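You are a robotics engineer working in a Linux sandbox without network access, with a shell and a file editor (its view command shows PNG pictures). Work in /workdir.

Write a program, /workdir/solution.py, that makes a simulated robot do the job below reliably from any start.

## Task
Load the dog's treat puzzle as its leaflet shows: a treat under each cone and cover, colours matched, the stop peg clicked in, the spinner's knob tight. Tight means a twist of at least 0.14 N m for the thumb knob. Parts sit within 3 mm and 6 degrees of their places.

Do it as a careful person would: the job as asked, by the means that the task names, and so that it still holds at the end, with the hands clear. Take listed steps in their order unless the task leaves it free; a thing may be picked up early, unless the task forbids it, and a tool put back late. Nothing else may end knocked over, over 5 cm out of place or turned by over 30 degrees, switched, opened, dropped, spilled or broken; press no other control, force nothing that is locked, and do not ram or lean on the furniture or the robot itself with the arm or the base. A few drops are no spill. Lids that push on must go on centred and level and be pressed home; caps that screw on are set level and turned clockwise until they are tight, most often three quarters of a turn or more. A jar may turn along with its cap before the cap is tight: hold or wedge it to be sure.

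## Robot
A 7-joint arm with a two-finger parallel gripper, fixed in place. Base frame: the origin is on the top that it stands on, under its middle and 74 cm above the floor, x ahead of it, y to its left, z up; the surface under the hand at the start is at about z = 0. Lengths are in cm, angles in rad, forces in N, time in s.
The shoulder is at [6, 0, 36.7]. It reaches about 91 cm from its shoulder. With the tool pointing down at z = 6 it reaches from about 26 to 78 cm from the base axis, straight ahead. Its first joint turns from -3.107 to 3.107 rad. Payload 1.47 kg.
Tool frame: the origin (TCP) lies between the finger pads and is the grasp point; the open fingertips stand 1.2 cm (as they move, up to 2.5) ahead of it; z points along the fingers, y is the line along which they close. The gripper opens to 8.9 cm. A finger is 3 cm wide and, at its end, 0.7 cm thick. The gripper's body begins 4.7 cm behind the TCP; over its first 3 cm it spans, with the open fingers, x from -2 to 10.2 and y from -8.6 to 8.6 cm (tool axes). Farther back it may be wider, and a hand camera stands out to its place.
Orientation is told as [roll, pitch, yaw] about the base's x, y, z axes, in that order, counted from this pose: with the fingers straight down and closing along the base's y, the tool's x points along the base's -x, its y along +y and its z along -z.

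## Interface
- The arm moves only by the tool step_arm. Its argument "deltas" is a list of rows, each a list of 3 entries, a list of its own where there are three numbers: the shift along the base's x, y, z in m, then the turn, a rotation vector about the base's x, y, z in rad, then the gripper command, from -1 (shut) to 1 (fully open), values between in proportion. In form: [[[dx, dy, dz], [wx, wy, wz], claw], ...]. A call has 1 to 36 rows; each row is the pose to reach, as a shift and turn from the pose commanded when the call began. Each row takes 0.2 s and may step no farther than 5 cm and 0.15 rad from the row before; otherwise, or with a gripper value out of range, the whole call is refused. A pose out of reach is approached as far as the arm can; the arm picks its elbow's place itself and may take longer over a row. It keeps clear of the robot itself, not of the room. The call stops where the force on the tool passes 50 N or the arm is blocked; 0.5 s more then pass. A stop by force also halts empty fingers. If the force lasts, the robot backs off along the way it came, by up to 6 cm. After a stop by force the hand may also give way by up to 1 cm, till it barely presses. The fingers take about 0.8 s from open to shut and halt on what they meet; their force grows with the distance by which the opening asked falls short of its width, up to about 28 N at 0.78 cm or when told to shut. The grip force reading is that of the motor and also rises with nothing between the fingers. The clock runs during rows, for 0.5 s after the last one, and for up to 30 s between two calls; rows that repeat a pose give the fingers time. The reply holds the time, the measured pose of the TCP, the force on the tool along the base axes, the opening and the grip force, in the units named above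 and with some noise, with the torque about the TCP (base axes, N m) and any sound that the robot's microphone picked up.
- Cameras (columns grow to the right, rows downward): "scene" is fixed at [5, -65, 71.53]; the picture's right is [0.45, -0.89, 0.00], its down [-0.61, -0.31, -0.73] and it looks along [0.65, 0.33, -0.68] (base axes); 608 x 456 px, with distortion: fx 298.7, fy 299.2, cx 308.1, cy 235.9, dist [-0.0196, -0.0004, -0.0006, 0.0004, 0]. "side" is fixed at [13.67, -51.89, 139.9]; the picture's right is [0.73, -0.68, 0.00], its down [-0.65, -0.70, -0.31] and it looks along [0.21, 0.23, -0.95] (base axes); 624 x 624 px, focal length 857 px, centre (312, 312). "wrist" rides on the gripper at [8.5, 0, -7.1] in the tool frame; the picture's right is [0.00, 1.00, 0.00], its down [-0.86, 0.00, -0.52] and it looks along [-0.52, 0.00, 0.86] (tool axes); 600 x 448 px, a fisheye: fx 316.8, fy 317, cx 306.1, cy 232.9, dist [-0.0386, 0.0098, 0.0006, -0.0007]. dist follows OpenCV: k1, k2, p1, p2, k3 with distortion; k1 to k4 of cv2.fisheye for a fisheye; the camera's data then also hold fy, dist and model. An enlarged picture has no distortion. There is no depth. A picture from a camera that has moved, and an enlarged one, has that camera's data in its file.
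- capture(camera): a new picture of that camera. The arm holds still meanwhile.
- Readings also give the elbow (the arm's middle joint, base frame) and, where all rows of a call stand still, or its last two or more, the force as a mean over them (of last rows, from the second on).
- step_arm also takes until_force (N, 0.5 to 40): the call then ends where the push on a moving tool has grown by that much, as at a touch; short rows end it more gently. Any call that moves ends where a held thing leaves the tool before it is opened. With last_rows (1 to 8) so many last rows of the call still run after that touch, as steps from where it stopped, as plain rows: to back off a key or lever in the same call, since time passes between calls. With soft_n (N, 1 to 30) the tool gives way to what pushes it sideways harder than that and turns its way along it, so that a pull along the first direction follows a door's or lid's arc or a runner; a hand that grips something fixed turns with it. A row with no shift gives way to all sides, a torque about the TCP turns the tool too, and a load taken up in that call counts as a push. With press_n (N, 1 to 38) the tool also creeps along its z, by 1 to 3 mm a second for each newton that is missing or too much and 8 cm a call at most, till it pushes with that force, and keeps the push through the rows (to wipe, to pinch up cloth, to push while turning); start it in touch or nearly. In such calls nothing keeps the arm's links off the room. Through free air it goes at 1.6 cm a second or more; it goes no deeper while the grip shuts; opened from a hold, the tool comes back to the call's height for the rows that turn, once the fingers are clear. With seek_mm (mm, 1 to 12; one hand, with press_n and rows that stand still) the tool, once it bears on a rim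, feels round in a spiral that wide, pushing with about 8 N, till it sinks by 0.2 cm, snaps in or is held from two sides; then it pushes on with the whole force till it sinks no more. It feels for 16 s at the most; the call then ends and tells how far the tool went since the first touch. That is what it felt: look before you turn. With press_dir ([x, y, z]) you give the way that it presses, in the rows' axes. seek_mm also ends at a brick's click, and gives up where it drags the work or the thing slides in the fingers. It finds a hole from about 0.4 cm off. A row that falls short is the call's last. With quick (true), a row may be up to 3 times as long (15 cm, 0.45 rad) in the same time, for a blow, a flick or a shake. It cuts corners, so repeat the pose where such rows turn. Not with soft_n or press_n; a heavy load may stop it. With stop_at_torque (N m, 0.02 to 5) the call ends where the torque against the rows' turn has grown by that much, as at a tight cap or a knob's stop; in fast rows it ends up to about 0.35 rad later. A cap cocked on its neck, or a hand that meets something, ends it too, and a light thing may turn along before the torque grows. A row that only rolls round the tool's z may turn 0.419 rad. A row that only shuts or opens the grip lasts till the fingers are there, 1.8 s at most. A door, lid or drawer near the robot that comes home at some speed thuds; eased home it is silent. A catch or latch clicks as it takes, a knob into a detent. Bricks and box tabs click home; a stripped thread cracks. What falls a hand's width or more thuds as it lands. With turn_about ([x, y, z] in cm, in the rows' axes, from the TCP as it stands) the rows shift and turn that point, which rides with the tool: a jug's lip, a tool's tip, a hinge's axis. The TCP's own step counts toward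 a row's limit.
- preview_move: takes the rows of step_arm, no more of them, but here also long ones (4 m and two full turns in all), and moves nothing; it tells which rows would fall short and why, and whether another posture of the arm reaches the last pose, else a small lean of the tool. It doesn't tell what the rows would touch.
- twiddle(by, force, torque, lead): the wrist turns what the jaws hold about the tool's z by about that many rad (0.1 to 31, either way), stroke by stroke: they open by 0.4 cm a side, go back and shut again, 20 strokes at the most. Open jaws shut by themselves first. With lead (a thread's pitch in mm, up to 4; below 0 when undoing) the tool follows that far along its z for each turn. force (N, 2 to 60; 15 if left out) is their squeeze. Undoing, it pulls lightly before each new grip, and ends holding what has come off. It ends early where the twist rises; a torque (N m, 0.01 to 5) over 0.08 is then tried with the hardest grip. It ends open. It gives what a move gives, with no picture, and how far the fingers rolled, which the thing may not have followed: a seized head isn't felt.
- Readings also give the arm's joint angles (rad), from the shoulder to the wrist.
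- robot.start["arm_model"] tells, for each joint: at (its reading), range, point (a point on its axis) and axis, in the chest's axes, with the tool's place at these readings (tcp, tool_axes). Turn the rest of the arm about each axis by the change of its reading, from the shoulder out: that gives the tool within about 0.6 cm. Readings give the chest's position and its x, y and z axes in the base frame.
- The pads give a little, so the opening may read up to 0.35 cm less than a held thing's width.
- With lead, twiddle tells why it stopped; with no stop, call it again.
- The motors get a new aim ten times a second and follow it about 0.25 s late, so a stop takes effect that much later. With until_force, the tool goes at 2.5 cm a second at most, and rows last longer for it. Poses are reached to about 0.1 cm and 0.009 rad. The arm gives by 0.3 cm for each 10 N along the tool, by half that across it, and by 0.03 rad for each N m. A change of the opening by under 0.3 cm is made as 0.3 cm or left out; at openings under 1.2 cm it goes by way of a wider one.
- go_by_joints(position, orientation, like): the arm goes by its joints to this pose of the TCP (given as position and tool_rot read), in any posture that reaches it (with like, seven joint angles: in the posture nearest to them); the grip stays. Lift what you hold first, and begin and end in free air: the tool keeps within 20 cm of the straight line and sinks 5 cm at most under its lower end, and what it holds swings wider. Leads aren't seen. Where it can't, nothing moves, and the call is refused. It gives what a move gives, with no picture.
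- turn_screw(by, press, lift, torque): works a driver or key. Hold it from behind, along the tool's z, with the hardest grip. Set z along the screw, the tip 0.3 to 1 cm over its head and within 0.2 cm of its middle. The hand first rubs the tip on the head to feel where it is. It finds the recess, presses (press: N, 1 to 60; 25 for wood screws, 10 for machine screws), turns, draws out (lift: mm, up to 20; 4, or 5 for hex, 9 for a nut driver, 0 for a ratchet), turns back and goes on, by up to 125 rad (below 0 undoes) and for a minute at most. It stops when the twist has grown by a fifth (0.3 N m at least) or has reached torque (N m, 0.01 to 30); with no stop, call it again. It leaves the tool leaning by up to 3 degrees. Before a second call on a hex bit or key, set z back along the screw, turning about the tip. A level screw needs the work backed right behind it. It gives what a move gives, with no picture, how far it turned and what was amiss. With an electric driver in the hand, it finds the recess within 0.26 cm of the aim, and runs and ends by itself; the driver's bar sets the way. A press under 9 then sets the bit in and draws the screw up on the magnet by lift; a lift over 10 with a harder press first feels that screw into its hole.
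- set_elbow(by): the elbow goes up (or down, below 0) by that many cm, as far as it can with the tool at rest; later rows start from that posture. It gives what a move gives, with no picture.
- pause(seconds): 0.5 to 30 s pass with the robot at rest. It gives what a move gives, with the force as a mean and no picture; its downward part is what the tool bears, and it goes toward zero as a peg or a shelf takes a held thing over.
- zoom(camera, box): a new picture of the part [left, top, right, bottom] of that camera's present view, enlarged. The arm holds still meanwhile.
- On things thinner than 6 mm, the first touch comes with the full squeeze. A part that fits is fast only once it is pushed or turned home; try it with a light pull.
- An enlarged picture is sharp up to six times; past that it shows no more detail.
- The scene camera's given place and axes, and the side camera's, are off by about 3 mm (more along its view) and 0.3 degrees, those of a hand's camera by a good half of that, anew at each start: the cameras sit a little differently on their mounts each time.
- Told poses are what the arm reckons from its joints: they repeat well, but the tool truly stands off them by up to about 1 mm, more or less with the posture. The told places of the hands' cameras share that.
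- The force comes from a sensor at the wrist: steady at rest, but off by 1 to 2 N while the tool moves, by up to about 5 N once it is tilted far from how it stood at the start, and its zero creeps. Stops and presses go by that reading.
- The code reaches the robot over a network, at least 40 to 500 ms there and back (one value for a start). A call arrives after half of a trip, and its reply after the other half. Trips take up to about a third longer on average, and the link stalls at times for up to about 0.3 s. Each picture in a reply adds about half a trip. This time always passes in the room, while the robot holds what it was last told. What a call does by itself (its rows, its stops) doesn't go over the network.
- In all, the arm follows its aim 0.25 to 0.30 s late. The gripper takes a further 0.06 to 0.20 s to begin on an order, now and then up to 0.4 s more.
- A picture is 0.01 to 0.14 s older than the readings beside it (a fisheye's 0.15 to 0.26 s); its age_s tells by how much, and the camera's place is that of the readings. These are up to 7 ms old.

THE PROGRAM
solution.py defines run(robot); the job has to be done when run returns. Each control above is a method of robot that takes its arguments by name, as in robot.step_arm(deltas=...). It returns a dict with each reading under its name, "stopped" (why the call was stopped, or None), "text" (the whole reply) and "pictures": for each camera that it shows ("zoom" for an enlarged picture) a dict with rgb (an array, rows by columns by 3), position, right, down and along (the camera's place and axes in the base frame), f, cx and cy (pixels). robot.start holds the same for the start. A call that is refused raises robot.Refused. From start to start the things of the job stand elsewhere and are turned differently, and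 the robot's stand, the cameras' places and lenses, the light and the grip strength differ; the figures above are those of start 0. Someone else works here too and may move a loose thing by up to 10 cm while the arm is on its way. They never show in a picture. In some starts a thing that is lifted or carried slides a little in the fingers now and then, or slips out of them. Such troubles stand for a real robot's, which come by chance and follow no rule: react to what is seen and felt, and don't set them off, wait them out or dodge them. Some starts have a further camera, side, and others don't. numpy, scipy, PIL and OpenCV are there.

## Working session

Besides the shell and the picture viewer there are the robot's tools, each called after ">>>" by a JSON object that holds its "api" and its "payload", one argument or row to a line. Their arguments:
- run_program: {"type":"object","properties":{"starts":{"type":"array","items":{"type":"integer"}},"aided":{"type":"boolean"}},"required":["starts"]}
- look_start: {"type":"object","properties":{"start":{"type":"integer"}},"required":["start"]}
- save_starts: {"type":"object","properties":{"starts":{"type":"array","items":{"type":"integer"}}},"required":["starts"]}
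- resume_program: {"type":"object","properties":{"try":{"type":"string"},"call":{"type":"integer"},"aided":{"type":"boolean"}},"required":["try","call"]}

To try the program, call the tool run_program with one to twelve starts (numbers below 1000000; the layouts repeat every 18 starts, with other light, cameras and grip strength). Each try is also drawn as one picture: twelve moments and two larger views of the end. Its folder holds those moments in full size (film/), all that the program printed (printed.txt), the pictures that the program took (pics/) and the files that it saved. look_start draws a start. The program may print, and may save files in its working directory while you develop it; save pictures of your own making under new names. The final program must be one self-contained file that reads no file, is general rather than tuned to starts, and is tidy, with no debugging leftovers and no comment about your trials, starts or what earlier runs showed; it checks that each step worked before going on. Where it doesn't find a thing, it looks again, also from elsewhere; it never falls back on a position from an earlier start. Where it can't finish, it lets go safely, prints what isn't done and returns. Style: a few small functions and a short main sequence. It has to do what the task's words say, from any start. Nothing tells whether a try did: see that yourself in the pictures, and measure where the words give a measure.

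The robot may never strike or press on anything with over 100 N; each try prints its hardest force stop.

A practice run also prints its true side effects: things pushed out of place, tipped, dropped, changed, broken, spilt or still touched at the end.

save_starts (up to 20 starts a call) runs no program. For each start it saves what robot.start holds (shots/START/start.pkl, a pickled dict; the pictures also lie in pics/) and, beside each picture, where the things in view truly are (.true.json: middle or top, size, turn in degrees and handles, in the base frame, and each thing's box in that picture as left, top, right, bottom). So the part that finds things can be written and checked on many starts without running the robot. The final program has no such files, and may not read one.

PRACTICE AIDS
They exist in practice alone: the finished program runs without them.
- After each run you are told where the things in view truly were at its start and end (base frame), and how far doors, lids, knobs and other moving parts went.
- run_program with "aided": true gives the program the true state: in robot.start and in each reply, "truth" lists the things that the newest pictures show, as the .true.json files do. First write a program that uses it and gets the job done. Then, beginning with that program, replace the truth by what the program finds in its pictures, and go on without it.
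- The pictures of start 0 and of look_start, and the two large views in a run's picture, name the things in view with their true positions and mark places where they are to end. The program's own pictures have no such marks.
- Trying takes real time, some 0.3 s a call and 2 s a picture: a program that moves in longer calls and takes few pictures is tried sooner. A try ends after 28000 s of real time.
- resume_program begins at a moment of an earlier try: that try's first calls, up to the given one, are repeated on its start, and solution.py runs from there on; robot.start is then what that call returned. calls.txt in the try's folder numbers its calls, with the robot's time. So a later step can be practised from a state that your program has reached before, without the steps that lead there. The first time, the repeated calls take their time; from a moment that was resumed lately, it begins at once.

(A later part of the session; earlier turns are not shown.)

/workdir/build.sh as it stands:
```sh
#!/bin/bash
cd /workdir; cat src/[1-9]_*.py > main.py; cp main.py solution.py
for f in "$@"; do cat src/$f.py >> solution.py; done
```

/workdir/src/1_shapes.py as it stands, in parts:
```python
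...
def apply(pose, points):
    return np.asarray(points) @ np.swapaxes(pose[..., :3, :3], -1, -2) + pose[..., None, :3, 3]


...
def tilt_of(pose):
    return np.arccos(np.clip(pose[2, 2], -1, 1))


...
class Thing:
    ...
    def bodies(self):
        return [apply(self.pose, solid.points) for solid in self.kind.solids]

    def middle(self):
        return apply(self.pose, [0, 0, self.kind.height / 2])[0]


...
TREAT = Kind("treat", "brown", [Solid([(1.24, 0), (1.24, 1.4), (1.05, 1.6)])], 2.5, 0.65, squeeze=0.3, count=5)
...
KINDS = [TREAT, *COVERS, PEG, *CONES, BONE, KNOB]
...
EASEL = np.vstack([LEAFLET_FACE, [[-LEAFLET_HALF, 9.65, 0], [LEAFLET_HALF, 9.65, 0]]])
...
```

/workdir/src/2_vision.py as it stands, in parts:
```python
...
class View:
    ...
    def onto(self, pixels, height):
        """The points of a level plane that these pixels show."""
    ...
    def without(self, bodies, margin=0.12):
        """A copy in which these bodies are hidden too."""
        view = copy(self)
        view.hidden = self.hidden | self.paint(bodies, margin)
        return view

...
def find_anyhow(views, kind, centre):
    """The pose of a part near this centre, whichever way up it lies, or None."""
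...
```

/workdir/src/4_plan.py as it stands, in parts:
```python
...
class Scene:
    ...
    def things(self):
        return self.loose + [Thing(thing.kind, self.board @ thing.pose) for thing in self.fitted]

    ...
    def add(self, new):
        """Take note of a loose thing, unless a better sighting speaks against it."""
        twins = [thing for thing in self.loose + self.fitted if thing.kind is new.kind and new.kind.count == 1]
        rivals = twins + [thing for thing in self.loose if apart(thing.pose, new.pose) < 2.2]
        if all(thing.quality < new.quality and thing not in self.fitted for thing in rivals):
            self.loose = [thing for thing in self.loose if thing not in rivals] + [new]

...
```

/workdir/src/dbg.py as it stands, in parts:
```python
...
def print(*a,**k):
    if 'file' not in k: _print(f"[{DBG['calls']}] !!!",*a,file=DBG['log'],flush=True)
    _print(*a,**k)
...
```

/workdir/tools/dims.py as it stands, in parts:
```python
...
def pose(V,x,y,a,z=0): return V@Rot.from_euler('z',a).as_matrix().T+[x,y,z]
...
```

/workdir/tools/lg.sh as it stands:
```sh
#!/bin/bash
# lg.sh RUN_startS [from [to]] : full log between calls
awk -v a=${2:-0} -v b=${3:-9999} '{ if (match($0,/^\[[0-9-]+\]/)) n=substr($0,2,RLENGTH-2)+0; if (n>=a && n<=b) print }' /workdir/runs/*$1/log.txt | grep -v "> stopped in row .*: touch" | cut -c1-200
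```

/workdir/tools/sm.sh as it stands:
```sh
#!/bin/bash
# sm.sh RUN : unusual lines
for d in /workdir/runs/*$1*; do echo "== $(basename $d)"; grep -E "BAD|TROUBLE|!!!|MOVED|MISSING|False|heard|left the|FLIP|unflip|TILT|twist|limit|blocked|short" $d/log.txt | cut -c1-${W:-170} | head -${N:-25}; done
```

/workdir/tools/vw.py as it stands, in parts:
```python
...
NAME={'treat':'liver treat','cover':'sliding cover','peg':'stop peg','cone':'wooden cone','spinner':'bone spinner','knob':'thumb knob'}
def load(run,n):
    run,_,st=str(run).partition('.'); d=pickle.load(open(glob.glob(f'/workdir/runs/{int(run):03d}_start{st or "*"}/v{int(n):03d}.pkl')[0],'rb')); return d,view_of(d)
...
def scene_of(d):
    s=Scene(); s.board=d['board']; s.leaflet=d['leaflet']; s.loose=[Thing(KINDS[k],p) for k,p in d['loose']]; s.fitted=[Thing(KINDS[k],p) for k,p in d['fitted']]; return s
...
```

```bash
cd /workdir && sed -i 's/if all(thing.quality < new.quality and/if all(thing.quality <= new.quality and/' src/4_plan.py && ./build.sh dbg; export OMP_NUM_THREADS=1; cat > tools/t_any.py <<'E'
"""t_any.py RUN.START kind n1 n2 n3 [x y]"""
import sys,time; sys.path[:0]=['/workdir','/workdir/tools']
from vw import *
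def test(r,name,ns,pt=None):
    k=[k for k in KINDS if name in k.name][0]; dv=[load(r,n) for n in ns]; s=scene_of(dv[-1][0])
    T=[t for t in dv[-1][0]['truth'] if t['name']==NAME[k.name.split()[-1]]]
    v=dv[-1][1]; pt=np.append(pt if pt is not None else v.onto(v.middle,2)[:2],2)
    known=[b for t in s.things() if t.kind is not k or (k is TREAT and t.pose[2,3]>.5) for b in t.bodies()]+[apply(s.leaflet,EASEL)]; t0=time.time()
    p=find_anyhow([v.without(known,.2) for d,v in dv],k,pt)
    print(r,name,None if p is None else (Thing(k,p).middle(),round(np.degrees(tilt_of(p)))),[(t['centre'],t['tilt']) for t in T if np.hypot(*(pt[:2]-t['centre'][:2]))<22],f'{time.time()-t0:.1f}s')
if __name__=='__main__': test(sys.argv[1],sys.argv[2],sys.argv[3:6])
E
ls runs/025_start7/v25*.pkl runs/025_start6/v0[78]*.pkl runs/019_start4/v2*.pkl | xargs -n1 basename | tr '\n' ' '; python3 - <<'E'
import sys; sys.path[:0]=['/workdir','/workdir/tools']
from t_any import *
test('25.7','knob',(255,257,259)); test('25.7','spinner',(255,257,259));test('25.7','peg',(255,257,259)); test('25.6','treat',(74,76,78)); test('25.6','treat',(85,87,89)); 
for k in ('knob','peg','spinner','yellow','green'): test('25.6',k,(74,76,78))
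E
(python3 tools/t_plan.py 0 1 2 3 4 5 6 7 8 & python3 tools/t_plan.py 9 10 11 12 13 14 15 16 17; wait) | sort -n | cut -c1-230
```

```text
v202.pkl v207.pkl v210.pkl v216.pkl v218.pkl v223.pkl v226.pkl v228.pkl v231.pkl v233.pkl v236.pkl v238.pkl v241.pkl v243.pkl v246.pkl v248.pkl v251.pkl v253.pkl v256.pkl v258.pkl v261.pkl v263.pkl v266.pkl v268.pkl v271.pkl v273.pkl v276.pkl v278.pkl v281.pkl v283.pkl v286.pkl v288.pkl v291.pkl v293.pkl v296.pkl v298.pkl v070.pkl v074.pkl v076.pkl v078.pkl v081.pkl v085.pkl v087.pkl v089.pkl v250.pkl v254.pkl v257.pkl v259.pkl 0 4s bro:-0/0.0 bro:-15/-0.0 bro:-22/-0.3 bro:-0/0.3 bro:-8/-0.0 yel:-0/0.4|-0/1.3 gre:-0/-0.0|-0/1.3 bla:15/-0.1 pur:-0/0.0 blu:-0/-0.1 red:-0/0.0 whi:37/-0.3 ora:S22/0.1>t0z0.0>-0/-0.1
1 3s bro:-0/-0.0 bro:-22/0.0 bro:56/-1.7 bro:-15/-0.1 bro:-8/-0.1 yel:22/-0.2|-0/1.3 gre:-0/-0.1|-0/1.3 bla:8/0.0 pur:-0/-0.1 blu:-15/0.1 red:-0/0.1 whi:8/-0.1 ora:S22/0.1>t0z0.0>-0/-0.0
2 4s bro:-8/-0.2 bro:-8/-0.1 bro:-30/-0.8 bro:-0/-0.1 bro:-0/0.1 yel:30/-0.5|-0/1.4 gre:-0/-0.1|-0/1.4 bla:8/-0.1 pur:-0/-0.1 blu:-0/0.1 red:-0/-0.0 whi:30/-0.2 ora:S15/0.1>t0z0.0>-0/-0.0
3 4s bro:-0/0.1 bro:-22/0.0 bro:-8/-0.1 bro:-8/0.1 bro:-0/-0.1 yel:8/-0.7|-0/1.3 gre:8/-0.6|-0/1.3 bla:8/-0.1 pur:-0/0.0 blu:-0/-0.1 red:-0/0.0 whi:30/-0.1 ora:S22/-0.1>t0z0.0>-0/0.0
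4 3s bro:-8/0.0 bro:-15/-0.1 bro:-8/0.0 bro:-8/-0.1 bro:-0/0.2 yel:22/0.5|-0/1.1 gre:-0/-0.3|-0/1.1 bla:8/-0.1 pur:-0/0.1 blu:-0/-0.0 red:-0/-0.0 whi:30/-0.2 ora:-0/0.1
5 3s bro:-0/-0.1 bro:-0/-0.1 bro:8/-0.0 bro:-0/0.1 bro:-0/0.1 yel:44/2.9|-0/-1.4 gre:-30/0.3|-0/-1.4 bla:-22/-0.1 pur:22/0.1 blu:37/0.1 red:-0/0.1 whi:-0/-1.2 ora:-0/0.1
6 4s bro:-8/-0.1 bro:-0/0.1 bro:-22/-0.0 bro:-0/0.1 bro:-8/-0.0 yel:22/-0.0|-0/1.3 gre:-0/-0.1|-0/1.3 bla:8/-0.0 pur:-0/0.1 blu:-0/0.1 red:-0/0.0 whi:22/-0.3 ora:S30/0.1>t0z0.0>-0/-0.0
7 3s bro:-0/-0.2 bro:-8/0.1 bro:-8/0.0 bro:-0/-0.0 bro:-22/-0.1 yel:22/-0.3|-0/1.2 gre:-0/-0.1|-0/1.2 bla:-0/-0.1 pur:-0/-0.1 blu:-0/-0.1 red:-0/-0.1 whi:30/0.0 ora:S22/-0.0>t0z0.0>-0/-0.0
8 3s bro:-0/1.0 bro:-22/-0.0 bro:-22/-0.4 bro:-0/0.0 bro:-8/-0.1 yel:30/0.4|-0/1.3 gre:-0/-0.2|-0/1.3 bla:-0/-0.1 pur:-0/0.1 blu:-15/0.1 red:-0/-0.1 whi:30/-0.3 ora:S7/-0.1>t0z0.0>-0/-0.0
9 4s bro:-0/0.1 bro:8/0.0 bro:30/0.1 bro:-0/-0.2 bro:8/-0.0 yel:-0/-0.0|-0/1.0 gre:-0/-0.2|-0/1.0 bla:-8/0.0 pur:8/0.0 blu:30/0.1 red:-0/0.1 whi:30/2.5 ora:-0/-0.0
10 3s bro:-0/0.0 bro:-0/-0.0 bro:37/0.1 bro:-0/0.1 bro:8/0.0 yel:-8/-0.2|-0/1.2 gre:-0/0.4|-0/1.2 bla:-22/0.1 pur:8/0.1 blu:30/0.0 red:-0/-0.1 whi:30/-2.8 ora:S-8/0.0>t0z0.0>-0/-0.0
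11 3s bro:-0/-0.1 bro:-0/-0.1 bro:22/0.1 bro:-0/0.4 bro:15/-0.0 yel:-0/0.3|-0/0.6 gre:-0/0.0|-0/0.6 bla:-8/0.1 pur:8/0.1 blu:15/-0.0 red:-0/0.1 whi:56/2.3 ora:S-15/-0.1>t0z0.0>-0/-0.0
12 4s bro:-0/0.4 bro:-22/-0.3 bro:-15/-0.1 bro:-0/-0.3 bro:-0/-0.1 yel:15/-0.2|-0/1.3 gre:8/-0.2|-0/1.3 bla:-0/-0.0 pur:-0/-0.1 blu:-15/0.1 red:-0/-0.0 whi:30/-0.2 ora:S30/0.1>t0z0.0>-0/-0.0
13 3s bro:-30/-0.5 bro:-15/-0.1 bro:-22/-0.6 bro:-0/0.9 bro:-8/-0.0 yel:30/-0.5|-0/1.2 gre:-0/-0.6|-0/1.2 bla:-0/0.1 pur:-0/0.1 blu:-30/0.0 red:-0/-0.1 whi:8/-0.2 ora:-0/-0.1
14 4s bro:-0/-0.0 bro:-15/0.0 bro:-0/-0.1 bro:-0/-0.3 bro:-8/0.4 yel:-22/1.2|-30/-0.3 gre:-30/0.2|-30/-0.3 bla:-30/-0.0 pur:-0/0.1 blu:-0/0.1 red:-0/0.0 whi:-0/-1.3 ora:-0/-0.0
15 4s bro:-8/0.1 bro:-15/-0.1 bro:-22/0.1 bro:-0/-0.4 bro:-0/-0.0 yel:30/-0.3|-0/1.2 gre:-0/-0.3|-0/1.2 bla:-0/0.0 pur:-0/0.1 blu:-15/-0.0 red:-0/-0.1 whi:37/-0.5 ora:S45/-0.0>t0z0.0>0/-0.0
16 4s bro:-0/-0.1 bro:-0/0.1 bro:-0/0.0 bro:-0/0.0 bro:-0/-0.0 yel:-30/0.5|-22/-0.5 gre:-30/0.2|-22/-0.5 bla:-22/-0.1 pur:-0/-0.0 blu:-0/-0.1 red:-0/-0.0 whi:-0/-1.2 ora:S-8/0.0>t0z0.0>-0/-0.0
17 4s bro:-8/0.1 bro:-8/-0.1 bro:-22/0.1 bro:-0/-1.2 bro:-8/0.1 yel:30/0.4|-0/1.3 gre:-0/-0.2|-0/1.3 bla:8/0.1 pur:-0/-0.1 blu:-0/0.0 red:-0/0.0 whi:37/-0.6 ora:S30/-0.0>t0z0.0>-0/-0.3Traceback (most recent call last):
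  File "<stdin>", line 3, in <module>
  File "/workdir/tools/t_any.py", line 5, in test
    k=[k for k in KINDS if name in k.name][0]; dv=[load(r,n) for n in ns]; s=scene_of(dv[-1][0])
                                                   ~~~~^^^^^
  File "/workdir/tools/vw.py", line 6, in load
    run,_,st=str(run).partition('.'); d=pickle.load(open(glob.glob(f'/workdir/runs/{int(run):03d}_start{st or "*"}/v{int(n):03d}.pkl')[0],'rb')); return d,view_of(d)
                                                         ~~~~~~~~~~~~~~~~~~~~~~~~~~~~~~~~~~~~~~~~~~~~~~~~~~~~~~~~~~~~~~~~~~~~~~~~~~~~~^^^
IndexError: list index out of range
```

```bash
cd /workdir && export OMP_NUM_THREADS=1; python3 - <<'E'
import sys; sys.path[:0]=['/workdir','/workdir/tools']
from t_any import *
for k in ('knob','spinner','peg'): test('25.7',k,(254,257,259))
test('25.6','treat',(74,76,78)); test('25.6','treat',(85,87,89)); 
for k in ('knob','peg','spinner','yellow','green'): test('25.6',k,(74,76,78))
E
```

```text
25.7 knob (array([ 74.24, -37.55,   2.47]), 171) [([74.3, -37.5, 1.4], 0)] 2.3s
25.7 spinner None [([58.0, -23.5, 3.5], 0)] 4.3s
25.7 peg (array([ 47.55, -27.6 ,   4.  ]), 132) [([47.3, -27.3, 3.1], 2)] 2.8s
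25.6 treat None [] 1.8s
25.6 treat None [] 2.2s
25.6 knob (array([ 72.69, -43.71,   3.71]), 161) [([72.4, -44.8, 1.4], 0)] 1.9s
25.6 peg (array([ 69.7 , -32.07,   1.6 ]), 0) [([69.7, -32.2, 1.6], 0)] 2.7s
25.6 spinner None [([78.2, -28.4, 0.8], 0)] 3.2s
25.6 yellow (array([ 64.97, -46.99,   1.68]), 0) [([64.9, -47.3, 1.7], 0), ([64.8, -35.8, 1.7], 0)] 2.2s
25.6 green (array([ 64.81, -35.59,   1.67]), 0) [([64.9, -47.3, 1.7], 0), ([64.8, -35.8, 1.7], 0)] 2.3s
```

>>> {"api": "run_program", "payload": {
  "starts": [11,12,13,14,15,16],
  "aided": true
}}

```text
start 11: the program ran to its end; ended at 641 s after 319 calls; force stops 0; side effects: none; picture: runs/026_start11/film.png
truly, at the start (base frame, cm): puzzle board middle [46.4, -12.2, 2.8], turned 119.0 degrees; liver treat middle [69.1, -20.7, 0.8], turned 112.0 degrees; liver treat middle [73.2, -16.0, 0.8], turned 146.0 degrees; liver treat middle [79.8, -18.7, 0.8], turned -176.0 degrees; liver treat middle [62.4, -28.4, 0.8], turned -77.0 degrees; liver treat middle [74.3, -28.6, 0.8], turned -39.0 degrees; wooden cone middle [63.1, -42.1, 2.6], turned 120.0 degrees; wooden cone middle [70.3, -38.2, 2.6], turned 164.0 degrees; wooden cone middle [57.8, -36.6, 2.6], turned 167.0 degrees; sliding cover middle [38.9, 22.1, 1.7], turned 143.0 degrees; sliding cover middle [31.7, 10.6, 1.7], turned 113.0 degrees; bone spinner middle [19.9, -1.3, 0.8], turned 121.0 degrees; stop peg middle [29.8, 3.4, 1.6], turned 148.0 degrees; thumb knob middle [23.2, 12.9, 1.4], turned 151.0 degrees; puzzle leaflet middle [29.0, -33.2, 13.3], turned 138.0 degrees
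truly, at the end (base frame, cm): puzzle board middle [46.4, -12.2, 2.8], turned 119.0 degrees; liver treat middle [48.9, -18.9, 1.7], turned 98.0 degrees; liver treat middle [41.8, -17.8, 1.7], turned 134.0 degrees; liver treat middle [46.2, -25.4, 1.7], turned 167.0 degrees; liver treat middle [57.4, -19.1, 1.7], turned -48.0 degrees; liver treat middle [53.5, -12.1, 1.7], turned 18.0 degrees; wooden cone middle [63.1, -42.1, 2.6], turned 120.0 degrees; wooden cone middle [70.3, -38.2, 2.6], turned 164.0 degrees; wooden cone middle [48.7, -18.9, 5.3], turned 168.0 degrees; sliding cover middle [57.5, -19.2, 4.4], turned 120.0 degrees; sliding cover middle [53.5, -12.2, 4.4], turned 119.0 degrees; bone spinner middle [19.9, -1.3, 0.8], turned 121.0 degrees; stop peg middle [49.2, -4.7, 3.1], turned 173.0 degrees; thumb knob middle [23.2, 12.9, 1.4], turned 151.0 degrees; puzzle leaflet middle [29.0, -33.2, 13.3], turned 138.0 degrees
Trying again: the purple cone is not in its place.
Trying again: the purple cone could not be gripped again.
Trying again: there is no way to grip the purple cone.
Trying again: there is no way to grip the purple cone.
Trying again: there is no way to grip the purple cone.
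Stopped: the purple cone could not be gripped again. Not in place: purple cone, blue cone, red cone, spinner, thumb knob.

start 12: the program ran to its end; ended at 3325 s after 1581 calls; force stops 1, the hardest at 50 N; side effects: none; picture: runs/026_start12/film.png
truly, at the start (base frame, cm): puzzle board middle [50.5, -18.8, 2.8], turned -48.0 degrees; liver treat middle [39.2, 4.9, 0.8], turned -11.0 degrees; liver treat middle [22.2, -9.5, 0.8], turned -1.0 degrees; liver treat middle [28.1, -2.7, 0.8], turned 19.0 degrees; liver treat middle [34.2, -6.6, 0.8], turned 62.0 degrees; liver treat middle [36.4, 9.3, 0.8], turned 134.0 degrees; wooden cone middle [40.6, 13.6, 2.6], turned -15.0 degrees; wooden cone middle [22.3, 13.0, 2.6], turned -77.0 degrees; wooden cone middle [49.7, 5.8, 2.6], turned -25.0 degrees; sliding cover middle [61.3, -49.8, 1.7], turned -54.0 degrees; sliding cover middle [64.0, -40.9, 1.7], turned -48.0 degrees; bone spinner middle [79.1, -28.0, 0.8], turned -35.0 degrees; stop peg middle [72.0, -18.7, 1.6], turned -48.0 degrees; thumb knob middle [77.4, -38.3, 1.4], turned -8.0 degrees
truly, at the end (base frame, cm): puzzle board middle [50.4, -18.7, 2.8], turned -48.0 degrees; liver treat middle [38.2, -14.4, 1.7], turned 0.0 degrees; liver treat middle [47.8, -5.6, 1.7], turned 52.0 degrees; liver treat middle [53.7, -12.3, 1.7], turned 17.0 degrees; liver treat middle [46.7, -12.8, 1.7], turned 71.0 degrees; liver treat middle [43.6, -20.3, 1.7], turned 164.0 degrees; wooden cone middle [40.6, 13.6, 2.6], turned -15.0 degrees; wooden cone middle [22.3, 13.0, 2.6], turned -77.0 degrees; wooden cone middle [46.7, -12.8, 5.3], turned -46.0 degrees; sliding cover middle [38.1, -14.4, 4.4], turned -48.0 degrees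; sliding cover middle [43.5, -20.3, 4.4], turned -47.0 degrees; bone spinner middle [79.1, -28.0, 0.8], turned -35.0 degrees; stop peg middle [49.3, -26.7, 3.1], turned 15.0 degrees; thumb knob middle [77.4, -38.3, 1.4], turned -8.0 degrees; puzzle leaflet middle [78.5, 1.7, 13.3], turned -51.0 degrees
Trying again: the purple cone is not in its place.
Trying again: no purple cone was found.
Trying again: no purple cone was found.
Trying again: no purple cone was found.
Trying again: the purple cone could not be picked up.
Stopped: the purple cone could not be picked up. Not in place: purple cone, blue cone, red cone, spinner, thumb knob.

start 13: the program ran to its end; ended at 357 s after 182 calls; force stops 0; side effects: none; picture: runs/026_start13/film.png
truly, at the start (base frame, cm): puzzle board middle [24.2, -38.9, 2.8], turned -95.0 degrees; liver treat middle [10.4, -15.9, 0.8], turned -86.0 degrees; liver treat middle [17.8, -17.1, 0.8], turned -48.0 degrees; liver treat middle [23.5, -4.5, 0.8], turned -5.0 degrees; liver treat middle [31.3, -15.4, 0.8], turned 51.0 degrees; liver treat middle [23.2, -16.7, 0.8], turned 75.0 degrees; wooden cone middle [35.0, -9.7, 2.6], turned -90.0 degrees; wooden cone middle [22.6, 2.7, 2.6], turned -80.0 degrees; wooden cone middle [38.1, -17.7, 2.6], turned -81.0 degrees; sliding cover middle [22.2, -75.9, 1.7], turned -106.0 degrees; sliding cover middle [5.9, -57.6, 1.7], turned -123.0 degrees; bone spinner middle [37.8, -63.3, 0.8], turned -74.0 degrees; stop peg middle [26.4, -62.7, 1.6], turned -126.0 degrees; thumb knob middle [17.7, -65.5, 1.4], turned -99.0 degrees; puzzle leaflet middle [54.7, -28.2, 13.3], turned -82.0 degrees
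truly, at the end (base frame, cm): puzzle board middle [18.7, -36.2, 2.8], turned -93.0 degrees; liver treat middle [12.7, -32.6, 6.3], turned -99.0 degrees; liver treat middle [12.5, -32.5, 3.2], turned 19.0 degrees; liver treat middle [12.6, -32.4, 1.7], turned 54.0 degrees; liver treat middle [13.1, -24.5, 1.7], turned 18.0 degrees; liver treat middle [12.6, -32.6, 4.8], turned 131.0 degrees; wooden cone middle [35.0, -9.7, 2.6], turned -90.0 degrees; wooden cone middle [22.6, 2.7, 2.6], turned -80.0 degrees; wooden cone middle [38.1, -17.7, 2.6], turned -81.0 degrees; sliding cover middle [22.2, -75.9, 1.7], turned -106.0 degrees; sliding cover middle [5.9, -57.6, 1.7], turned -123.0 degrees; bone spinner middle [37.8, -63.3, 0.8], turned -74.0 degrees; stop peg middle [26.4, -62.7, 1.6], turned -126.0 degrees; thumb knob middle [17.7, -65.5, 1.4], turned -99.0 degrees; puzzle leaflet middle [54.7, -28.2, 13.3], turned -82.0 degrees
Trying again: the treat is not in its place.
Trying again: the treat is not in its place.
Trying again: the treat is not in its place.
Trying again: the treat is not in its place.
Trying again: there is no way to grip the treat.
Stopped: the treat is not in its place. Not in place: treat, treat, treat, treat, yellow cover, green cover, stop peg, purple cone, blue cone, red cone, spinner, thumb knob.

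start 14: the program ran to its end; ended at 829 s after 385 calls; force stops 0; side effects: none; picture: runs/026_start14/film.png
truly, at the start (base frame, cm): puzzle board middle [28.5, 13.2, 2.8], turned -88.0 degrees; liver treat middle [11.9, 34.3, 0.8], turned -72.0 degrees; liver treat middle [19.2, 36.4, 0.8], turned -18.0 degrees; liver treat middle [20.0, 47.7, 0.8], turned -6.0 degrees; liver treat middle [25.4, 34.6, 0.8], turned 26.0 degrees; liver treat middle [13.2, 27.0, 0.8], turned 66.0 degrees; wooden cone middle [41.5, 37.7, 2.6], turned -112.0 degrees; wooden cone middle [32.9, 41.3, 2.6], turned -86.0 degrees; wooden cone middle [32.3, 34.3, 2.6], turned -82.0 degrees; sliding cover middle [14.9, -24.1, 1.7], turned -93.0 degrees; sliding cover middle [17.2, -11.6, 1.7], turned -122.0 degrees; bone spinner middle [41.1, -13.8, 0.8], turned -95.0 degrees; stop peg middle [27.4, -12.3, 1.6], turned -77.0 degrees; thumb knob middle [32.0, -19.4, 1.4], turned -114.0 degrees; puzzle leaflet middle [58.8, 5.2, 13.3], turned -96.0 degrees
truly, at the end (base frame, cm): puzzle board middle [29.9, 31.5, 2.8], turned -59.0 degrees; liver treat middle [29.9, 44.8, 1.7], turned -94.0 degrees; liver treat middle [23.0, 31.1, 1.7], turned -62.0 degrees; liver treat middle [27.2, 38.1, 1.7], turned -1.0 degrees; liver treat middle [18.9, 38.0, 1.7], turned 11.0 degrees; liver treat middle [34.5, 37.1, 1.7], turned 38.0 degrees; wooden cone middle [42.0, 41.7, 2.6], turned -129.0 degrees; wooden cone middle [28.6, 52.1, 2.6], turned -102.0 degrees; wooden cone middle [23.8, 49.3, 2.6], turned -158.0 degrees; sliding cover middle [18.9, 37.5, 4.4], turned -59.0 degrees; sliding cover middle [17.2, -11.6, 1.7], turned -122.0 degrees; bone spinner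 middle [41.1, -13.8, 0.8], turned -95.0 degrees; stop peg middle [27.4, -12.3, 1.6], turned -77.0 degrees; thumb knob middle [32.0, -19.4, 1.4], turned -114.0 degrees
Trying again: the treat slipped out of the fingers.
Trying again: the yellow cover is not in its place.
Trying again: the yellow cover slipped out of the fingers.
Trying again: the yellow cover slipped out of the fingers.
Trying again: the yellow cover slipped out of the fingers.
Trying again: the yellow cover could not be picked up.
Stopped: the yellow cover could not be picked up. Not in place: yellow cover, green cover, stop peg, purple cone, blue cone, red cone, spinner, thumb knob.

start 15: the program ran to its end; ended at 3938 s after 1664 calls; force stops 0; side effects: none; picture: runs/026_start15/film.png
truly, at the start (base frame, cm): puzzle board middle [54.3, -13.9, 2.8], turned -46.0 degrees; liver treat middle [28.9, -7.4, 0.8], turned -44.0 degrees; liver treat middle [27.7, -0.2, 0.8], turned -34.0 degrees; liver treat middle [22.7, 4.1, 0.8], turned 50.0 degrees; liver treat middle [37.2, -2.3, 0.8], turned 77.0 degrees; liver treat middle [33.9, 4.2, 0.8], turned 127.0 degrees; wooden cone middle [35.5, 14.8, 2.6], turned -26.0 degrees; wooden cone middle [24.8, 13.6, 2.6], turned -25.0 degrees; wooden cone middle [38.8, 7.5, 2.6], turned -52.0 degrees; sliding cover middle [66.2, -50.0, 1.7], turned -57.0 degrees; sliding cover middle [50.0, -40.4, 1.7], turned -61.0 degrees; bone spinner middle [81.5, -27.0, 0.8], turned -64.0 degrees; stop peg middle [67.7, -31.7, 1.6], turned -25.0 degrees; thumb knob middle [77.1, -40.9, 1.4], turned -62.0 degrees
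truly, at the end (base frame, cm): puzzle board middle [54.3, -13.9, 2.8], turned -46.0 degrees; liver treat middle [41.9, -10.0, 1.7], turned 16.0 degrees; liver treat middle [50.3, -8.1, 1.7], turned -61.0 degrees; liver treat middle [57.5, -7.2, 1.7], turned 17.0 degrees; liver treat middle [51.1, -0.9, 1.7], turned 78.0 degrees; liver treat middle [47.5, -15.6, 1.7], turned 122.0 degrees; wooden cone middle [35.5, 14.8, 2.6], turned -26.0 degrees; wooden cone middle [24.8, 13.6, 2.6], turned -25.0 degrees; wooden cone middle [50.3, -8.0, 5.3], turned -84.0 degrees; sliding cover middle [41.9, -10.0, 4.4], turned -46.0 degrees; sliding cover middle [47.4, -15.7, 4.4], turned -46.0 degrees; bone spinner middle [81.5, -27.0, 0.8], turned -64.0 degrees; stop peg middle [53.5, -21.9, 3.1], turned 49.0 degrees; thumb knob middle [77.1, -40.9, 1.4], turned -62.0 degrees
Trying again: there is no way to grip the treat.
Trying again: the purple cone is not in its place.
Trying again: the purple cone could not be picked up.
Trying again: the purple cone could not be picked up.
Trying again: the purple cone could not be picked up.
Trying again: the purple cone could not be picked up.
Stopped: no purple cone was found. Not in place: purple cone, blue cone, red cone, spinner, thumb knob.

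start 16: the program ran to its end; ended at 405 s after 207 calls; force stops 0; side effects: puzzle board is still touched; puzzle yellow is still touched; picture: runs/026_start16/film.png
truly, at the start (base frame, cm): puzzle board middle [26.1, 21.1, 2.8], turned -78.0 degrees; liver treat middle [18.0, 43.6, 0.8], turned -51.0 degrees; liver treat middle [8.6, 48.1, 0.8], turned -86.0 degrees; liver treat middle [14.5, 58.3, 0.8], turned -21.0 degrees; liver treat middle [25.6, 43.4, 0.8], turned 21.0 degrees; liver treat middle [20.6, 51.2, 0.8], turned 43.0 degrees; wooden cone middle [42.1, 49.5, 2.6], turned -112.0 degrees; wooden cone middle [29.1, 60.5, 2.6], turned -114.0 degrees; wooden cone middle [32.4, 47.6, 2.6], turned -76.0 degrees; sliding cover middle [18.4, -12.4, 1.7], turned -105.0 degrees; sliding cover middle [21.2, -3.6, 1.7], turned -93.0 degrees; bone spinner middle [35.5, -9.5, 0.8], turned -89.0 degrees; stop peg middle [31.9, -0.3, 1.6], turned -81.0 degrees; thumb knob middle [29.3, -11.6, 1.4], turned -86.0 degrees; puzzle leaflet middle [53.8, 11.9, 13.3], turned -89.0 degrees
truly, at the end (base frame, cm): puzzle board middle [20.8, 48.6, 6.8], turned -33.0 degrees; liver treat middle [15.3, 53.4, 6.7], turned -23.0 degrees; liver treat middle [22.7, 55.5, 4.8], turned -84.0 degrees; liver treat middle [15.2, 60.5, 6.2], turned 0.0 degrees; liver treat middle [14.6, 45.2, 7.4], turned 3.0 degrees; liver treat middle [8.2, 49.3, 8.6], turned 25.0 degrees; wooden cone middle [42.1, 49.5, 2.6], turned -112.0 degrees; wooden cone middle [29.1, 60.5, 2.6], turned -114.0 degrees; wooden cone middle [34.8, 54.5, 2.6], turned -92.0 degrees; sliding cover middle [8.5, 49.7, 11.4], turned 149.0 degrees; sliding cover middle [21.2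, -3.6, 1.7], turned -93.0 degrees; bone spinner middle [35.5, -9.5, 0.8], turned -89.0 degrees; stop peg middle [31.9, -0.3, 1.6], turned -81.0 degrees; thumb knob middle [29.3, -11.6, 1.4], turned -86.0 degrees
Trying again: there is no free way for the arm.
Trying again: the yellow cover is not in its place.
Trying again: there is no way to grip the yellow cover.
Trying again: the yellow cover slipped out of the fingers.
Trying again: the yellow cover slipped out of the fingers.
Stopped: the yellow cover slipped out of the fingers. Not in place: yellow cover, green cover, stop peg, purple cone, blue cone, red cone, spinner, thumb knob.
```

```bash
cd /workdir && tools/lg.sh 026_start13 15 125 | cut -c1-260; echo; tools/lg.sh 026_start16 95 160 | cut -c1-220
```

```text
[16] measure: treat  (n70 s0.99 e0.021) err [ 0.02 -0.04  0.  ]
[19] grip: treat True gap 2.39 f 5.6 r30 psi 0.8 lean -0 t=42.1
[22] check_load: (n18 s0.58 e0.135)  err [-0.05 -0.08  0.05]
[28] check_board: False (n313 s0.87 e0.085)(n313 s0.87 e0.085)(n313 s0.87 e0.086) err [ 0.14 -0.07] 0.8
[31] lower: -0.02 (tool z 3.1)
[33] put_aside: ASIDE [-0.55 29.65  8.12  0.6  -0.    0.  ]
[36] measure: treat  (n71 s1.00 e0.026) err [-0.05 -0.01  0.  ]
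[39] grip: treat True gap 2.39 f 6.8 r30 psi 0.9 lean -8 t=78.6
[42] check_load: (n15 s0.48 e0.137)  err [-0.06 -0.01  0.02]
[42] check_board: True (n261 s0.90 e0.052) err [ 0.13 -0.12] 0.5
[44] lower: -0.06 (tool z 5.6)
[47] check_board: True (n344 s0.95 e0.046) err [ 0.05 -0.08] 0.3
[47] measure: treat  (n30 s1.00 e0.031) err [ 0.01 -0.11 -0.  ]
[47] confirm: (n30 s1.00 e0.031)RESULT treat [ 0.11 -0.   -0.  ] yaw -0 tilt 0 t=90.0
[50] measure: treat  (n72 s1.00 e0.028) err [-0.05 -0.06  0.  ]
[53] grip: treat True gap 2.39 f 5.6 r18 psi -0.8 lean -30 t=100.9
[56] check_load: (n16 s0.44 e0.183)  err [-0.03 -0.06 -0.02]
[56] check_board: True (n240 s0.97 e0.030) err [ 0.01 -0.08] 0.3
[58] lower: 0.03 (tool z 5.7)
[61] check_board: True (n269 s0.89 e0.052) err [-0.02 -0.07] 0.2
[61] measure: treat MISSING (n0 s0.00 e0.300) err [-0.05 -0.07  0.  ]
[61] confirm TROUBLE the treat is not in its place (n0 s0.00 e0.300)
[61] !!! Trying again: the treat is not in its place.
[71] inspect: treat at [ 12.65 -32.47] (n158 s0.75 e0.090)(n91 s0.43 e0.175)(n160 s0.75 e0.086) known [ 23.35 -16.53   0.8 ] q1.0 tilt 0 err [0.15 0.17 0.  ] ; [ 10.33 -15.84   0.8 ] q1.0 tilt 0 err [
[74] measure: treat  (n51 s1.00 e0.016) err [ 0.08 -0.16  0.  ]
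[77] grip: treat True gap 2.44 f 4.3 r21 psi -0.3 lean -15 t=149.3
[80] check_load: (n17 s0.52 e0.155)  err [ 0.12 -0.   -0.02]
[80] check_board: True (n227 s0.90 e0.040) err [ 0.03 -0.07] 0.3
[82] lower: 0.07 (tool z 6.5)
[85] check_board: True (n333 s0.93 e0.044) err [-0.03 -0.02] 0.2
[85] measure: treat MISSING (n15 s0.65 e0.126) err [0.04 0.07 0.  ]
[85] confirm TROUBLE the treat is not in its place (n15 s0.65 e0.126)
[85] !!! Trying again: the treat is not in its place.
[95] inspect: treat at [ 12.64 -32.43] (n87 s0.42 e0.180)(n84 s0.43 e0.178)(n77 s0.36 e0.195) known [ 12.57 -32.49   1.89] q2.0 tilt 159 err [-0.03  0.01  0.19] ; [ 10.36 -15.84   0.8 ] q1.0 tilt 0 er
[98] measure: treat  (n71 s1.00 e0.021) err [ 0.01 -0.02  0.  ]
[101] grip: treat True gap 2.44 f 4.2 r24 psi -0.2 lean -8 t=197.3
[104] check_load: (n13 s0.43 e0.177)  err [0.04 0.01 0.02]
[104] check_board: True (n280 s0.97 e0.028) err [ 0.03 -0.07] 0.3
[106] lower: 0.02 (tool z 7.1)
[109] check_board: True (n403 s0.96 e0.035) err [ 0.   -0.06] 0.3
[109] measure: treat MISSING (n11 s0.33 e0.204) err [ 0.08  0.03 -3.1 ]
[109] confirm TROUBLE the treat is not in its place (n11 s0.33 e0.204)
[109] !!! Trying again: the treat is not in its place.
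[119] inspect: treat at [ 12.68 -32.47] (n81 s0.49 e0.167)(n82 s0.40 e0.182)(n63 s0.32 e0.202) known [ 12.57 -32.49   1.89] q2.0 tilt 159 err [-0.03  0.01 -2.91] ; [ 10.36 -15.84   0.8 ] q1.0 tilt 0 e
[123] measure: treat  (n71 s1.00 e0.011) err [-0.04 -0.02 -0.  ]

[103] inspect: yellow cover at [ 18.34 -12.42] (n283 s0.61 e0.126)(n362 s0.80 e0.070)(n444 s1.00 e0.034) known [ 13.52 -15.9    1.68] q2.0 tilt 0 err [-0.08 -0.1  -0.02] yaw -0.9 truth [([13.6, -15.8,
[106] measure: yellow cover  (n154 s0.99 e0.016) err [-0.1  -0.18 -0.02] yaw 0.0
[109] grip: yellow cover True gap 2.21 f 25.9 r19 psi -0.6 lean -22 t=203.9
[110] travel TROUBLE there is no free way for the arm 
[110] !!! Trying again: there is no free way for the arm.
[113]   > out of reach, approached as far as the arm can: row 16 (row 16: joint 1 at its end (1 is at the shoulder) F [-0.1, -0.1, -0.4] M [-0.01, -0.02, 0.0] gap 2.21
[114]   > out of reach, approached as far as the arm can: row 1 (row 1: joint 1 at its end (1 is at the shoulder) F [0.0, 0.3, -0.5] M [-0.06, 0.0, 0.01] gap 2.21
[116] unflip: q [ 0.8  -0.5   0.01  2.64  0.02  0.5  -0.02]
[119] lower: 0.36 (tool z 3.6)
[121] put_aside: ASIDE [ 1.3  46.53  8.95  0.    0.4  -0.  ]
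[124] measure: yellow cover  (n153 s0.99 e0.030) err [ 0.08 -0.08 -0.03] yaw -0.1
[127] grip: yellow cover True gap 2.21 f 25.0 r45 psi -1.6 lean -22 t=247.0
[130] check_load: (n101 s0.90 e0.051)  err [-0.11 -0.08 -0.04] yaw -0.3
[130] check_board: True (n235 s0.85 e0.069) err [ 0.03 -0.12] -0.0
[132] lower: -0.03 (tool z 7.2)
[137] measure: yellow cover  (n153 s1.00 e0.019) err [-0.1  -0.08 -0.  ] yaw -0.4
[145] check_board: True (n253 s0.90 e0.066) err [-0.03 -0.16] 0.1
[145] measure: yellow cover MISSING (n10 s1.00 e0.015) err [-0.01 -0.22 -0.  ] yaw 0.1
[145] confirm TROUBLE the yellow cover is not in its place (n10 s1.00 e0.015)
[145] !!! Trying again: the yellow cover is not in its place.
[154] inspect: yellow cover at [17.59 30.88] (n345 s0.93 e0.045)(n295 s0.79 e0.072)(n288 s0.74 e0.097) known [16.58 30.85  2.46] q2.0 tilt 170 err [-1.02 -0.25 -1.94] yaw -0.5 truth [([17.6, 31.1, 4.4
[154] grip TROUBLE there is no way to grip the yellow cover 
[154] !!! Trying again: there is no way to grip the yellow cover.
```

```bash
cd /workdir && grep -n -B6 -A2 "50 N\|force on the tool passed\|blocked" runs/026_start12/log.txt | cut -c1-200 | head -24; echo; N=8 W=150 tools/sm.sh 026_start15;  tools/lg.sh 026_start15 0 20 | head -16; N=9 W=150 tools/sm.sh 026_start14; for s in 11 12 14 16; do tools/lg.sh 026_start$s 0 24 | head -1; grep -c "^    " runs/026_start$s/log.txt; done; grep -h "RESULT" runs/026*/log.txt | grep -E "BAD|cover|peg" | sed 's/confirm: ([^R]*//' | cut -c1-80
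```

```text
87-[149] push: 21 z 6.20 F [-2.7, 0.9, 18.6]
88-[150] push: 24 z 6.14 F [-3.0, 1.1, 22.0]
89-[151] push: 27 z 6.09 F [-3.2, 2.0, 25.6]
90-[152] push: 30 z 6.08 F [-2.1, 1.2, 26.8]
91-[153] push: 33 z 5.94 F [-1.6, 1.1, 27.5]
92-[154] push: 36 z 5.64 F [-1.6, 0.6, 28.7]
93:[155]   > heard: snap | stopped in row 3: the force on the tool passed its limit at 50 N (the readings are from after the stop) F [-1.5, -0.4, 0.9] M [0.09, 0.1, 0.02] gap 2.69
94-[155] push: 39 z 5.31 F [-1.5, -0.4, 0.9]
95-[158] check_board: True (n333 s0.96 e0.042) err [-0.02 -0.14] 0.2

== 026_start15
[22] grip: treat False gap 4.0 f 0.0 r31 psi -0.7 lean -0 t=51.9
[87] grip TROUBLE there is no way to grip the treat 
[87] !!! Trying again: there is no way to grip the treat.
[118] check_load: (n57 s1.00 e0.007) MOVED [-0.21  0.    0.37] [-0.42  0.    0.73] err [-0.07 -0.01 -0.45] yaw -0.8
[187]   > heard: snap F [1.7, -0.4, 20.2] M [-0.01, 0.14, -0.06] gap 2.69
[208] measure: purple cone MISSING (n56 s0.47 e0.161) err [-0.04 -0.03  0.02]
[208] confirm TROUBLE the purple cone is not in its place (n56 s0.47 e0.161)
[208] !!! Trying again: the purple cone is not in its place.
[14] survey: mount [ 0.1  -0.1  -0.14] [-0.16  0.07  0.  ] board err [-0.04  0.  ] -0.0 leaflet [64.52 10.44] -51
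    treat [36.81 -2.11] 0.8 err [-0.39  0.19  0.  ]
    green cover [ 49.7  -40.42] 0.8 err [-0.3  -0.02 -0.02] yaw -0.7
    yellow cover [ 65.99 -50.01] 0.8 err [-0.21 -0.01 -0.03] yaw 0.0
    stop peg [ 67.51 -31.72] 0.8 err [-0.19 -0.02  0.  ]
    spinner [ 81.42 -27.06] 0.7 err [-0.08 -0.06  0.  ] yaw -0.3
    thumb knob [ 76.96 -40.95] 0.8 err [-0.14 -0.05  0.  ]
    treat [22.34  4.12] 0.7 err [-0.36  0.02  0.  ]
    treat [28.58 -7.52] 0.7 err [-0.32 -0.12  0.  ]
    treat [27.31 -0.33] 0.7 err [-0.39 -0.13  0.  ]
    treat [33.59  4.19] 0.8 err [-0.31 -0.01  0.  ]
    purple cone [38.52  7.42] 0.9 err [-0.28 -0.08  0.  ]
    blue cone [24.56 13.61] 0.8 err [-0.24  0.01  0.  ]
    red cone [35.35 14.68] 0.8 err [-0.15 -0.12 -0.  ]
[17] measure: treat  (n71 s1.00 e0.027) err [-0.07  0.01  0.  ]
== 026_start14
[47] confirm: (n23 s0.96 e0.030)RESULT treat [ 0.39  0.1  -0.  ] yaw -0 tilt 0 t=99.4 BAD
[83]   > stopped in row 7: the held thing left the tool F [-0.3, -0.4, -0.4] M [0.07, -0.04, 0.02] gap 2.17
[83] travel TROUBLE the treat slipped out of the fingers 
[83] !!! Trying again: the treat slipped out of the fingers.
[100] grip: treat False gap 3.97 f 0.0 r36 psi 0.2 lean -0 t=201.7
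[147] measure: yellow cover MISSING (n10 s1.00 e0.002) err [ 0.08 -0.06 -0.  ] yaw -0.3
[147] confirm TROUBLE the yellow cover is not in its place (n10 s1.00 e0.002)
[147] !!! Trying again: the yellow cover is not in its place.
[163] travel TROUBLE the yellow cover slipped out of the fingers 
[14] survey: mount [ 0.04 -0.08  0.29] [-0.16 -0.02 -0.03] board err [ 0.01 -0.  ] 0.3 leaflet [ 28.85 -33.37] 138
13
[14] survey: mount [ 0.07 -0.16  0.01] [-0.19 -0.05 -0.05] board err [0.03 0.02] 0.4 leaflet [78.6   2.12] -51
13
[18] survey: mount [ 0.01 -0.06 -0.41] [ 0.08 -0.11 -0.1 ] board err [-0.02 -0.06] -0.1 leaflet [58.54  5.01] -97
13
[15] survey: mount [-0.05 -0.08 -0.13] [-0.08 -0.04  0.09] board err [ 0.02 -0.11] 0.3 leaflet [53.75 11.67] -89
13
[124] RESULT yellow cover [-0.   -0.11  0.01] yaw 1 tilt 0 t=224.5
[147] RESULT green cover [ 0.06 -0.01  0.01] yaw 0 tilt 0 t=265.6
[169] RESULT stop peg [ 0.    0.11 -0.02] yaw 0 tilt 0 t=318.2
[108] RESULT yellow cover [-0.    0.    0.01] yaw 0 tilt 0 t=183.7
[131] RESULT green cover [-0.07 -0.01  0.01] yaw 1 tilt 0 t=223.7
[158] RESULT stop peg [ 0.01  0.03 -0.02] yaw 0 tilt 2 t=276.3
[47] RESULT treat [ 0.39  0.1  -0.  ] yaw -0 tilt 0 t=99.4 BAD
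[133] RESULT yellow cover [ 0.08 -0.01  0.01] yaw 0 tilt 0 t=269.6
[156] RESULT green cover [ 0.   -0.01  0.01] yaw 0 tilt 0 t=316.1
[193] RESULT stop peg [-0.    0.07 -0.02] yaw -0 tilt 0 t=403.1
[29] RESULT treat [ 0.34 -0.12 -0.  ] yaw 0 tilt 0 t=56.4 BAD
```

```bash
cd /workdir && for r in 026_start12 026_start11 026_start15 025_start7 025_start8 025_start9; do echo $r; awk '/(grip|pick): stop peg True/{p=1} p{print} /RESULT stop peg/{p=0}' runs/$r/log.txt | grep -E "peg True|lower|since|push|snap" | sed 's/\[[0-9]*\] *//; s/push: //; s/| stopped.*F/F/; s/ M \[.*//; s/F \[[^,]*, [^,]*, /F/' | tr '\n' ';' | cut -c1-700; echo; done; tools/lg.sh 026_start15 78 90 | cut -c1-250
```

```text
026_start12
grip: stop peg True gap 2.69 f 23.9 r69 psi -0.1 lean -0 t=233.5;lower: 1.07 (tool z 5.8);> the tool went since the first touch: [-0.07, 0.14, -0.54] F0.3];6 z 6.29 F4.1];9 z 6.29 F9.0];12 z 6.28 F9.8];15 z 6.25 F13.2];18 z 6.22 F16.8];21 z 6.20 F18.6];24 z 6.14 F22.0];27 z 6.09 F25.6];30 z 6.08 F26.8];33 z 5.94 F27.5];36 z 5.64 F28.7];> heard: snap F0.9];39 z 5.31 F0.9];

026_start11
grip: stop peg True gap 2.69 f 23.3 r24 psi -0.1 lean -8 t=276.8;lower: 1.02 (tool z 5.6);> the tool went since the first touch: [-0.04, 0.0, -0.28] F4.2];6 z 6.05 F8.3];9 z 6.05 F8.1];12 z 6.04 F12.4];15 z 6.01 F14.3];18 z 5.99 F16.5];> heard: snap F11.4];21 z 5.60 F11.4];4 z 5.60 F2.0];

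026_start15
grip: stop peg True gap 2.69 f 22.5 r69 psi -0.0 lean -0 t=350.0;lower: 0.97 (tool z 5.7);> the tool went since the first touch: [-0.01, 0.03, -0.31] F8.7];6 z 6.19 F6.7];9 z 6.20 F9.4];12 z 6.19 F10.9];15 z 6.19 F14.7];18 z 6.15 F18.5];21 z 6.12 F17.8];24 z 6.07 F24.1];27 z 6.01 F24.1];> heard: snap F20.2];30 z 5.62 F20.2];12 z 5.62 F13.5];6 z 5.62 F5.9];1 z 5.62 F0.7];

025_start7
pick: stop peg True gap 2.69 f 24.4 r67 psi 0.0 lean -0 t=312.3;lower: 0.93 (tool z 5.7);> the tool went since the first touch: [-0.34, 0.11, -0.33] F1.7];6 z 6.13 F5.1];9 z 6.13 F11.8];12 z 6.13 F10.0];15 z 6.12 F14.4];18 z 6.08 F17.4];21 z 6.05 F19.4];24 z 5.97 F16.5];> heard: snap F23.4];27 z 5.65 F23.4];15 z 5.65 F14.6];6 z 5.65 F5.9];1 z 5.65 F3.2];

025_start8
pick: stop peg True gap 2.68 f 24.0 r68 psi 0.0 lean -0 t=300.5;lower: 0.97 (tool z 5.8);> the tool went since the first touch: [-0.04, 0.02, -0.29] F6.8];6 z 6.16 F8.0];9 z 6.16 F9.2];12 z 6.16 F11.4];15 z 6.12 F15.3];18 z 6.12 F16.7];> heard: snap F11.3];21 z 5.75 F11.3];3 z 5.75 F3.1];

025_start9
pick: stop peg True gap 2.69 f 24.3 r25 psi 0.1 lean -8 t=271.6;lower: 0.00 (tool z 4.2);pick: stop peg True gap 2.69 f 25.1 r43 psi -0.0 lean -0 t=290.7;lower: 0.94 (tool z 5.7);> the tool went since the first touch: [-0.04, -0.01, -0.26] F4.6];6 z 6.15 F8.5];9 z 6.15 F9.4];12 z 6.14 F12.2];15 z 6.08 F15.7];18 z 6.08 F16.6];> heard: snap F10.9];21 z 5.68 F10.9];3 z 5.68 F1.6];

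[79] grip: treat True gap 2.37 f 6.0 r17 psi 0.1 lean -22 t=158.9
[82] check_load: (n20 s0.65 e0.130)  err [-0.1   0.02 -0.02]
[82] check_board: True (n357 s0.89 e0.054) err [-0.08  0.02] 0.2
[84] lower: -0.07 (tool z 7.2)
[87] check_board: True (n482 s0.87 e0.057) err [-0.11  0.02] 0.0
[87] measure: treat  (n45 s0.87 e0.042) err [ 0.04 -0.08  0.  ]
[87] confirm: (n45 s0.87 e0.042)RESULT treat [-0.1   0.16 -0.  ] yaw 0 tilt 0 t=172.8
[87] grip TROUBLE there is no way to grip the treat 
[87] !!! Trying again: there is no way to grip the treat.
```

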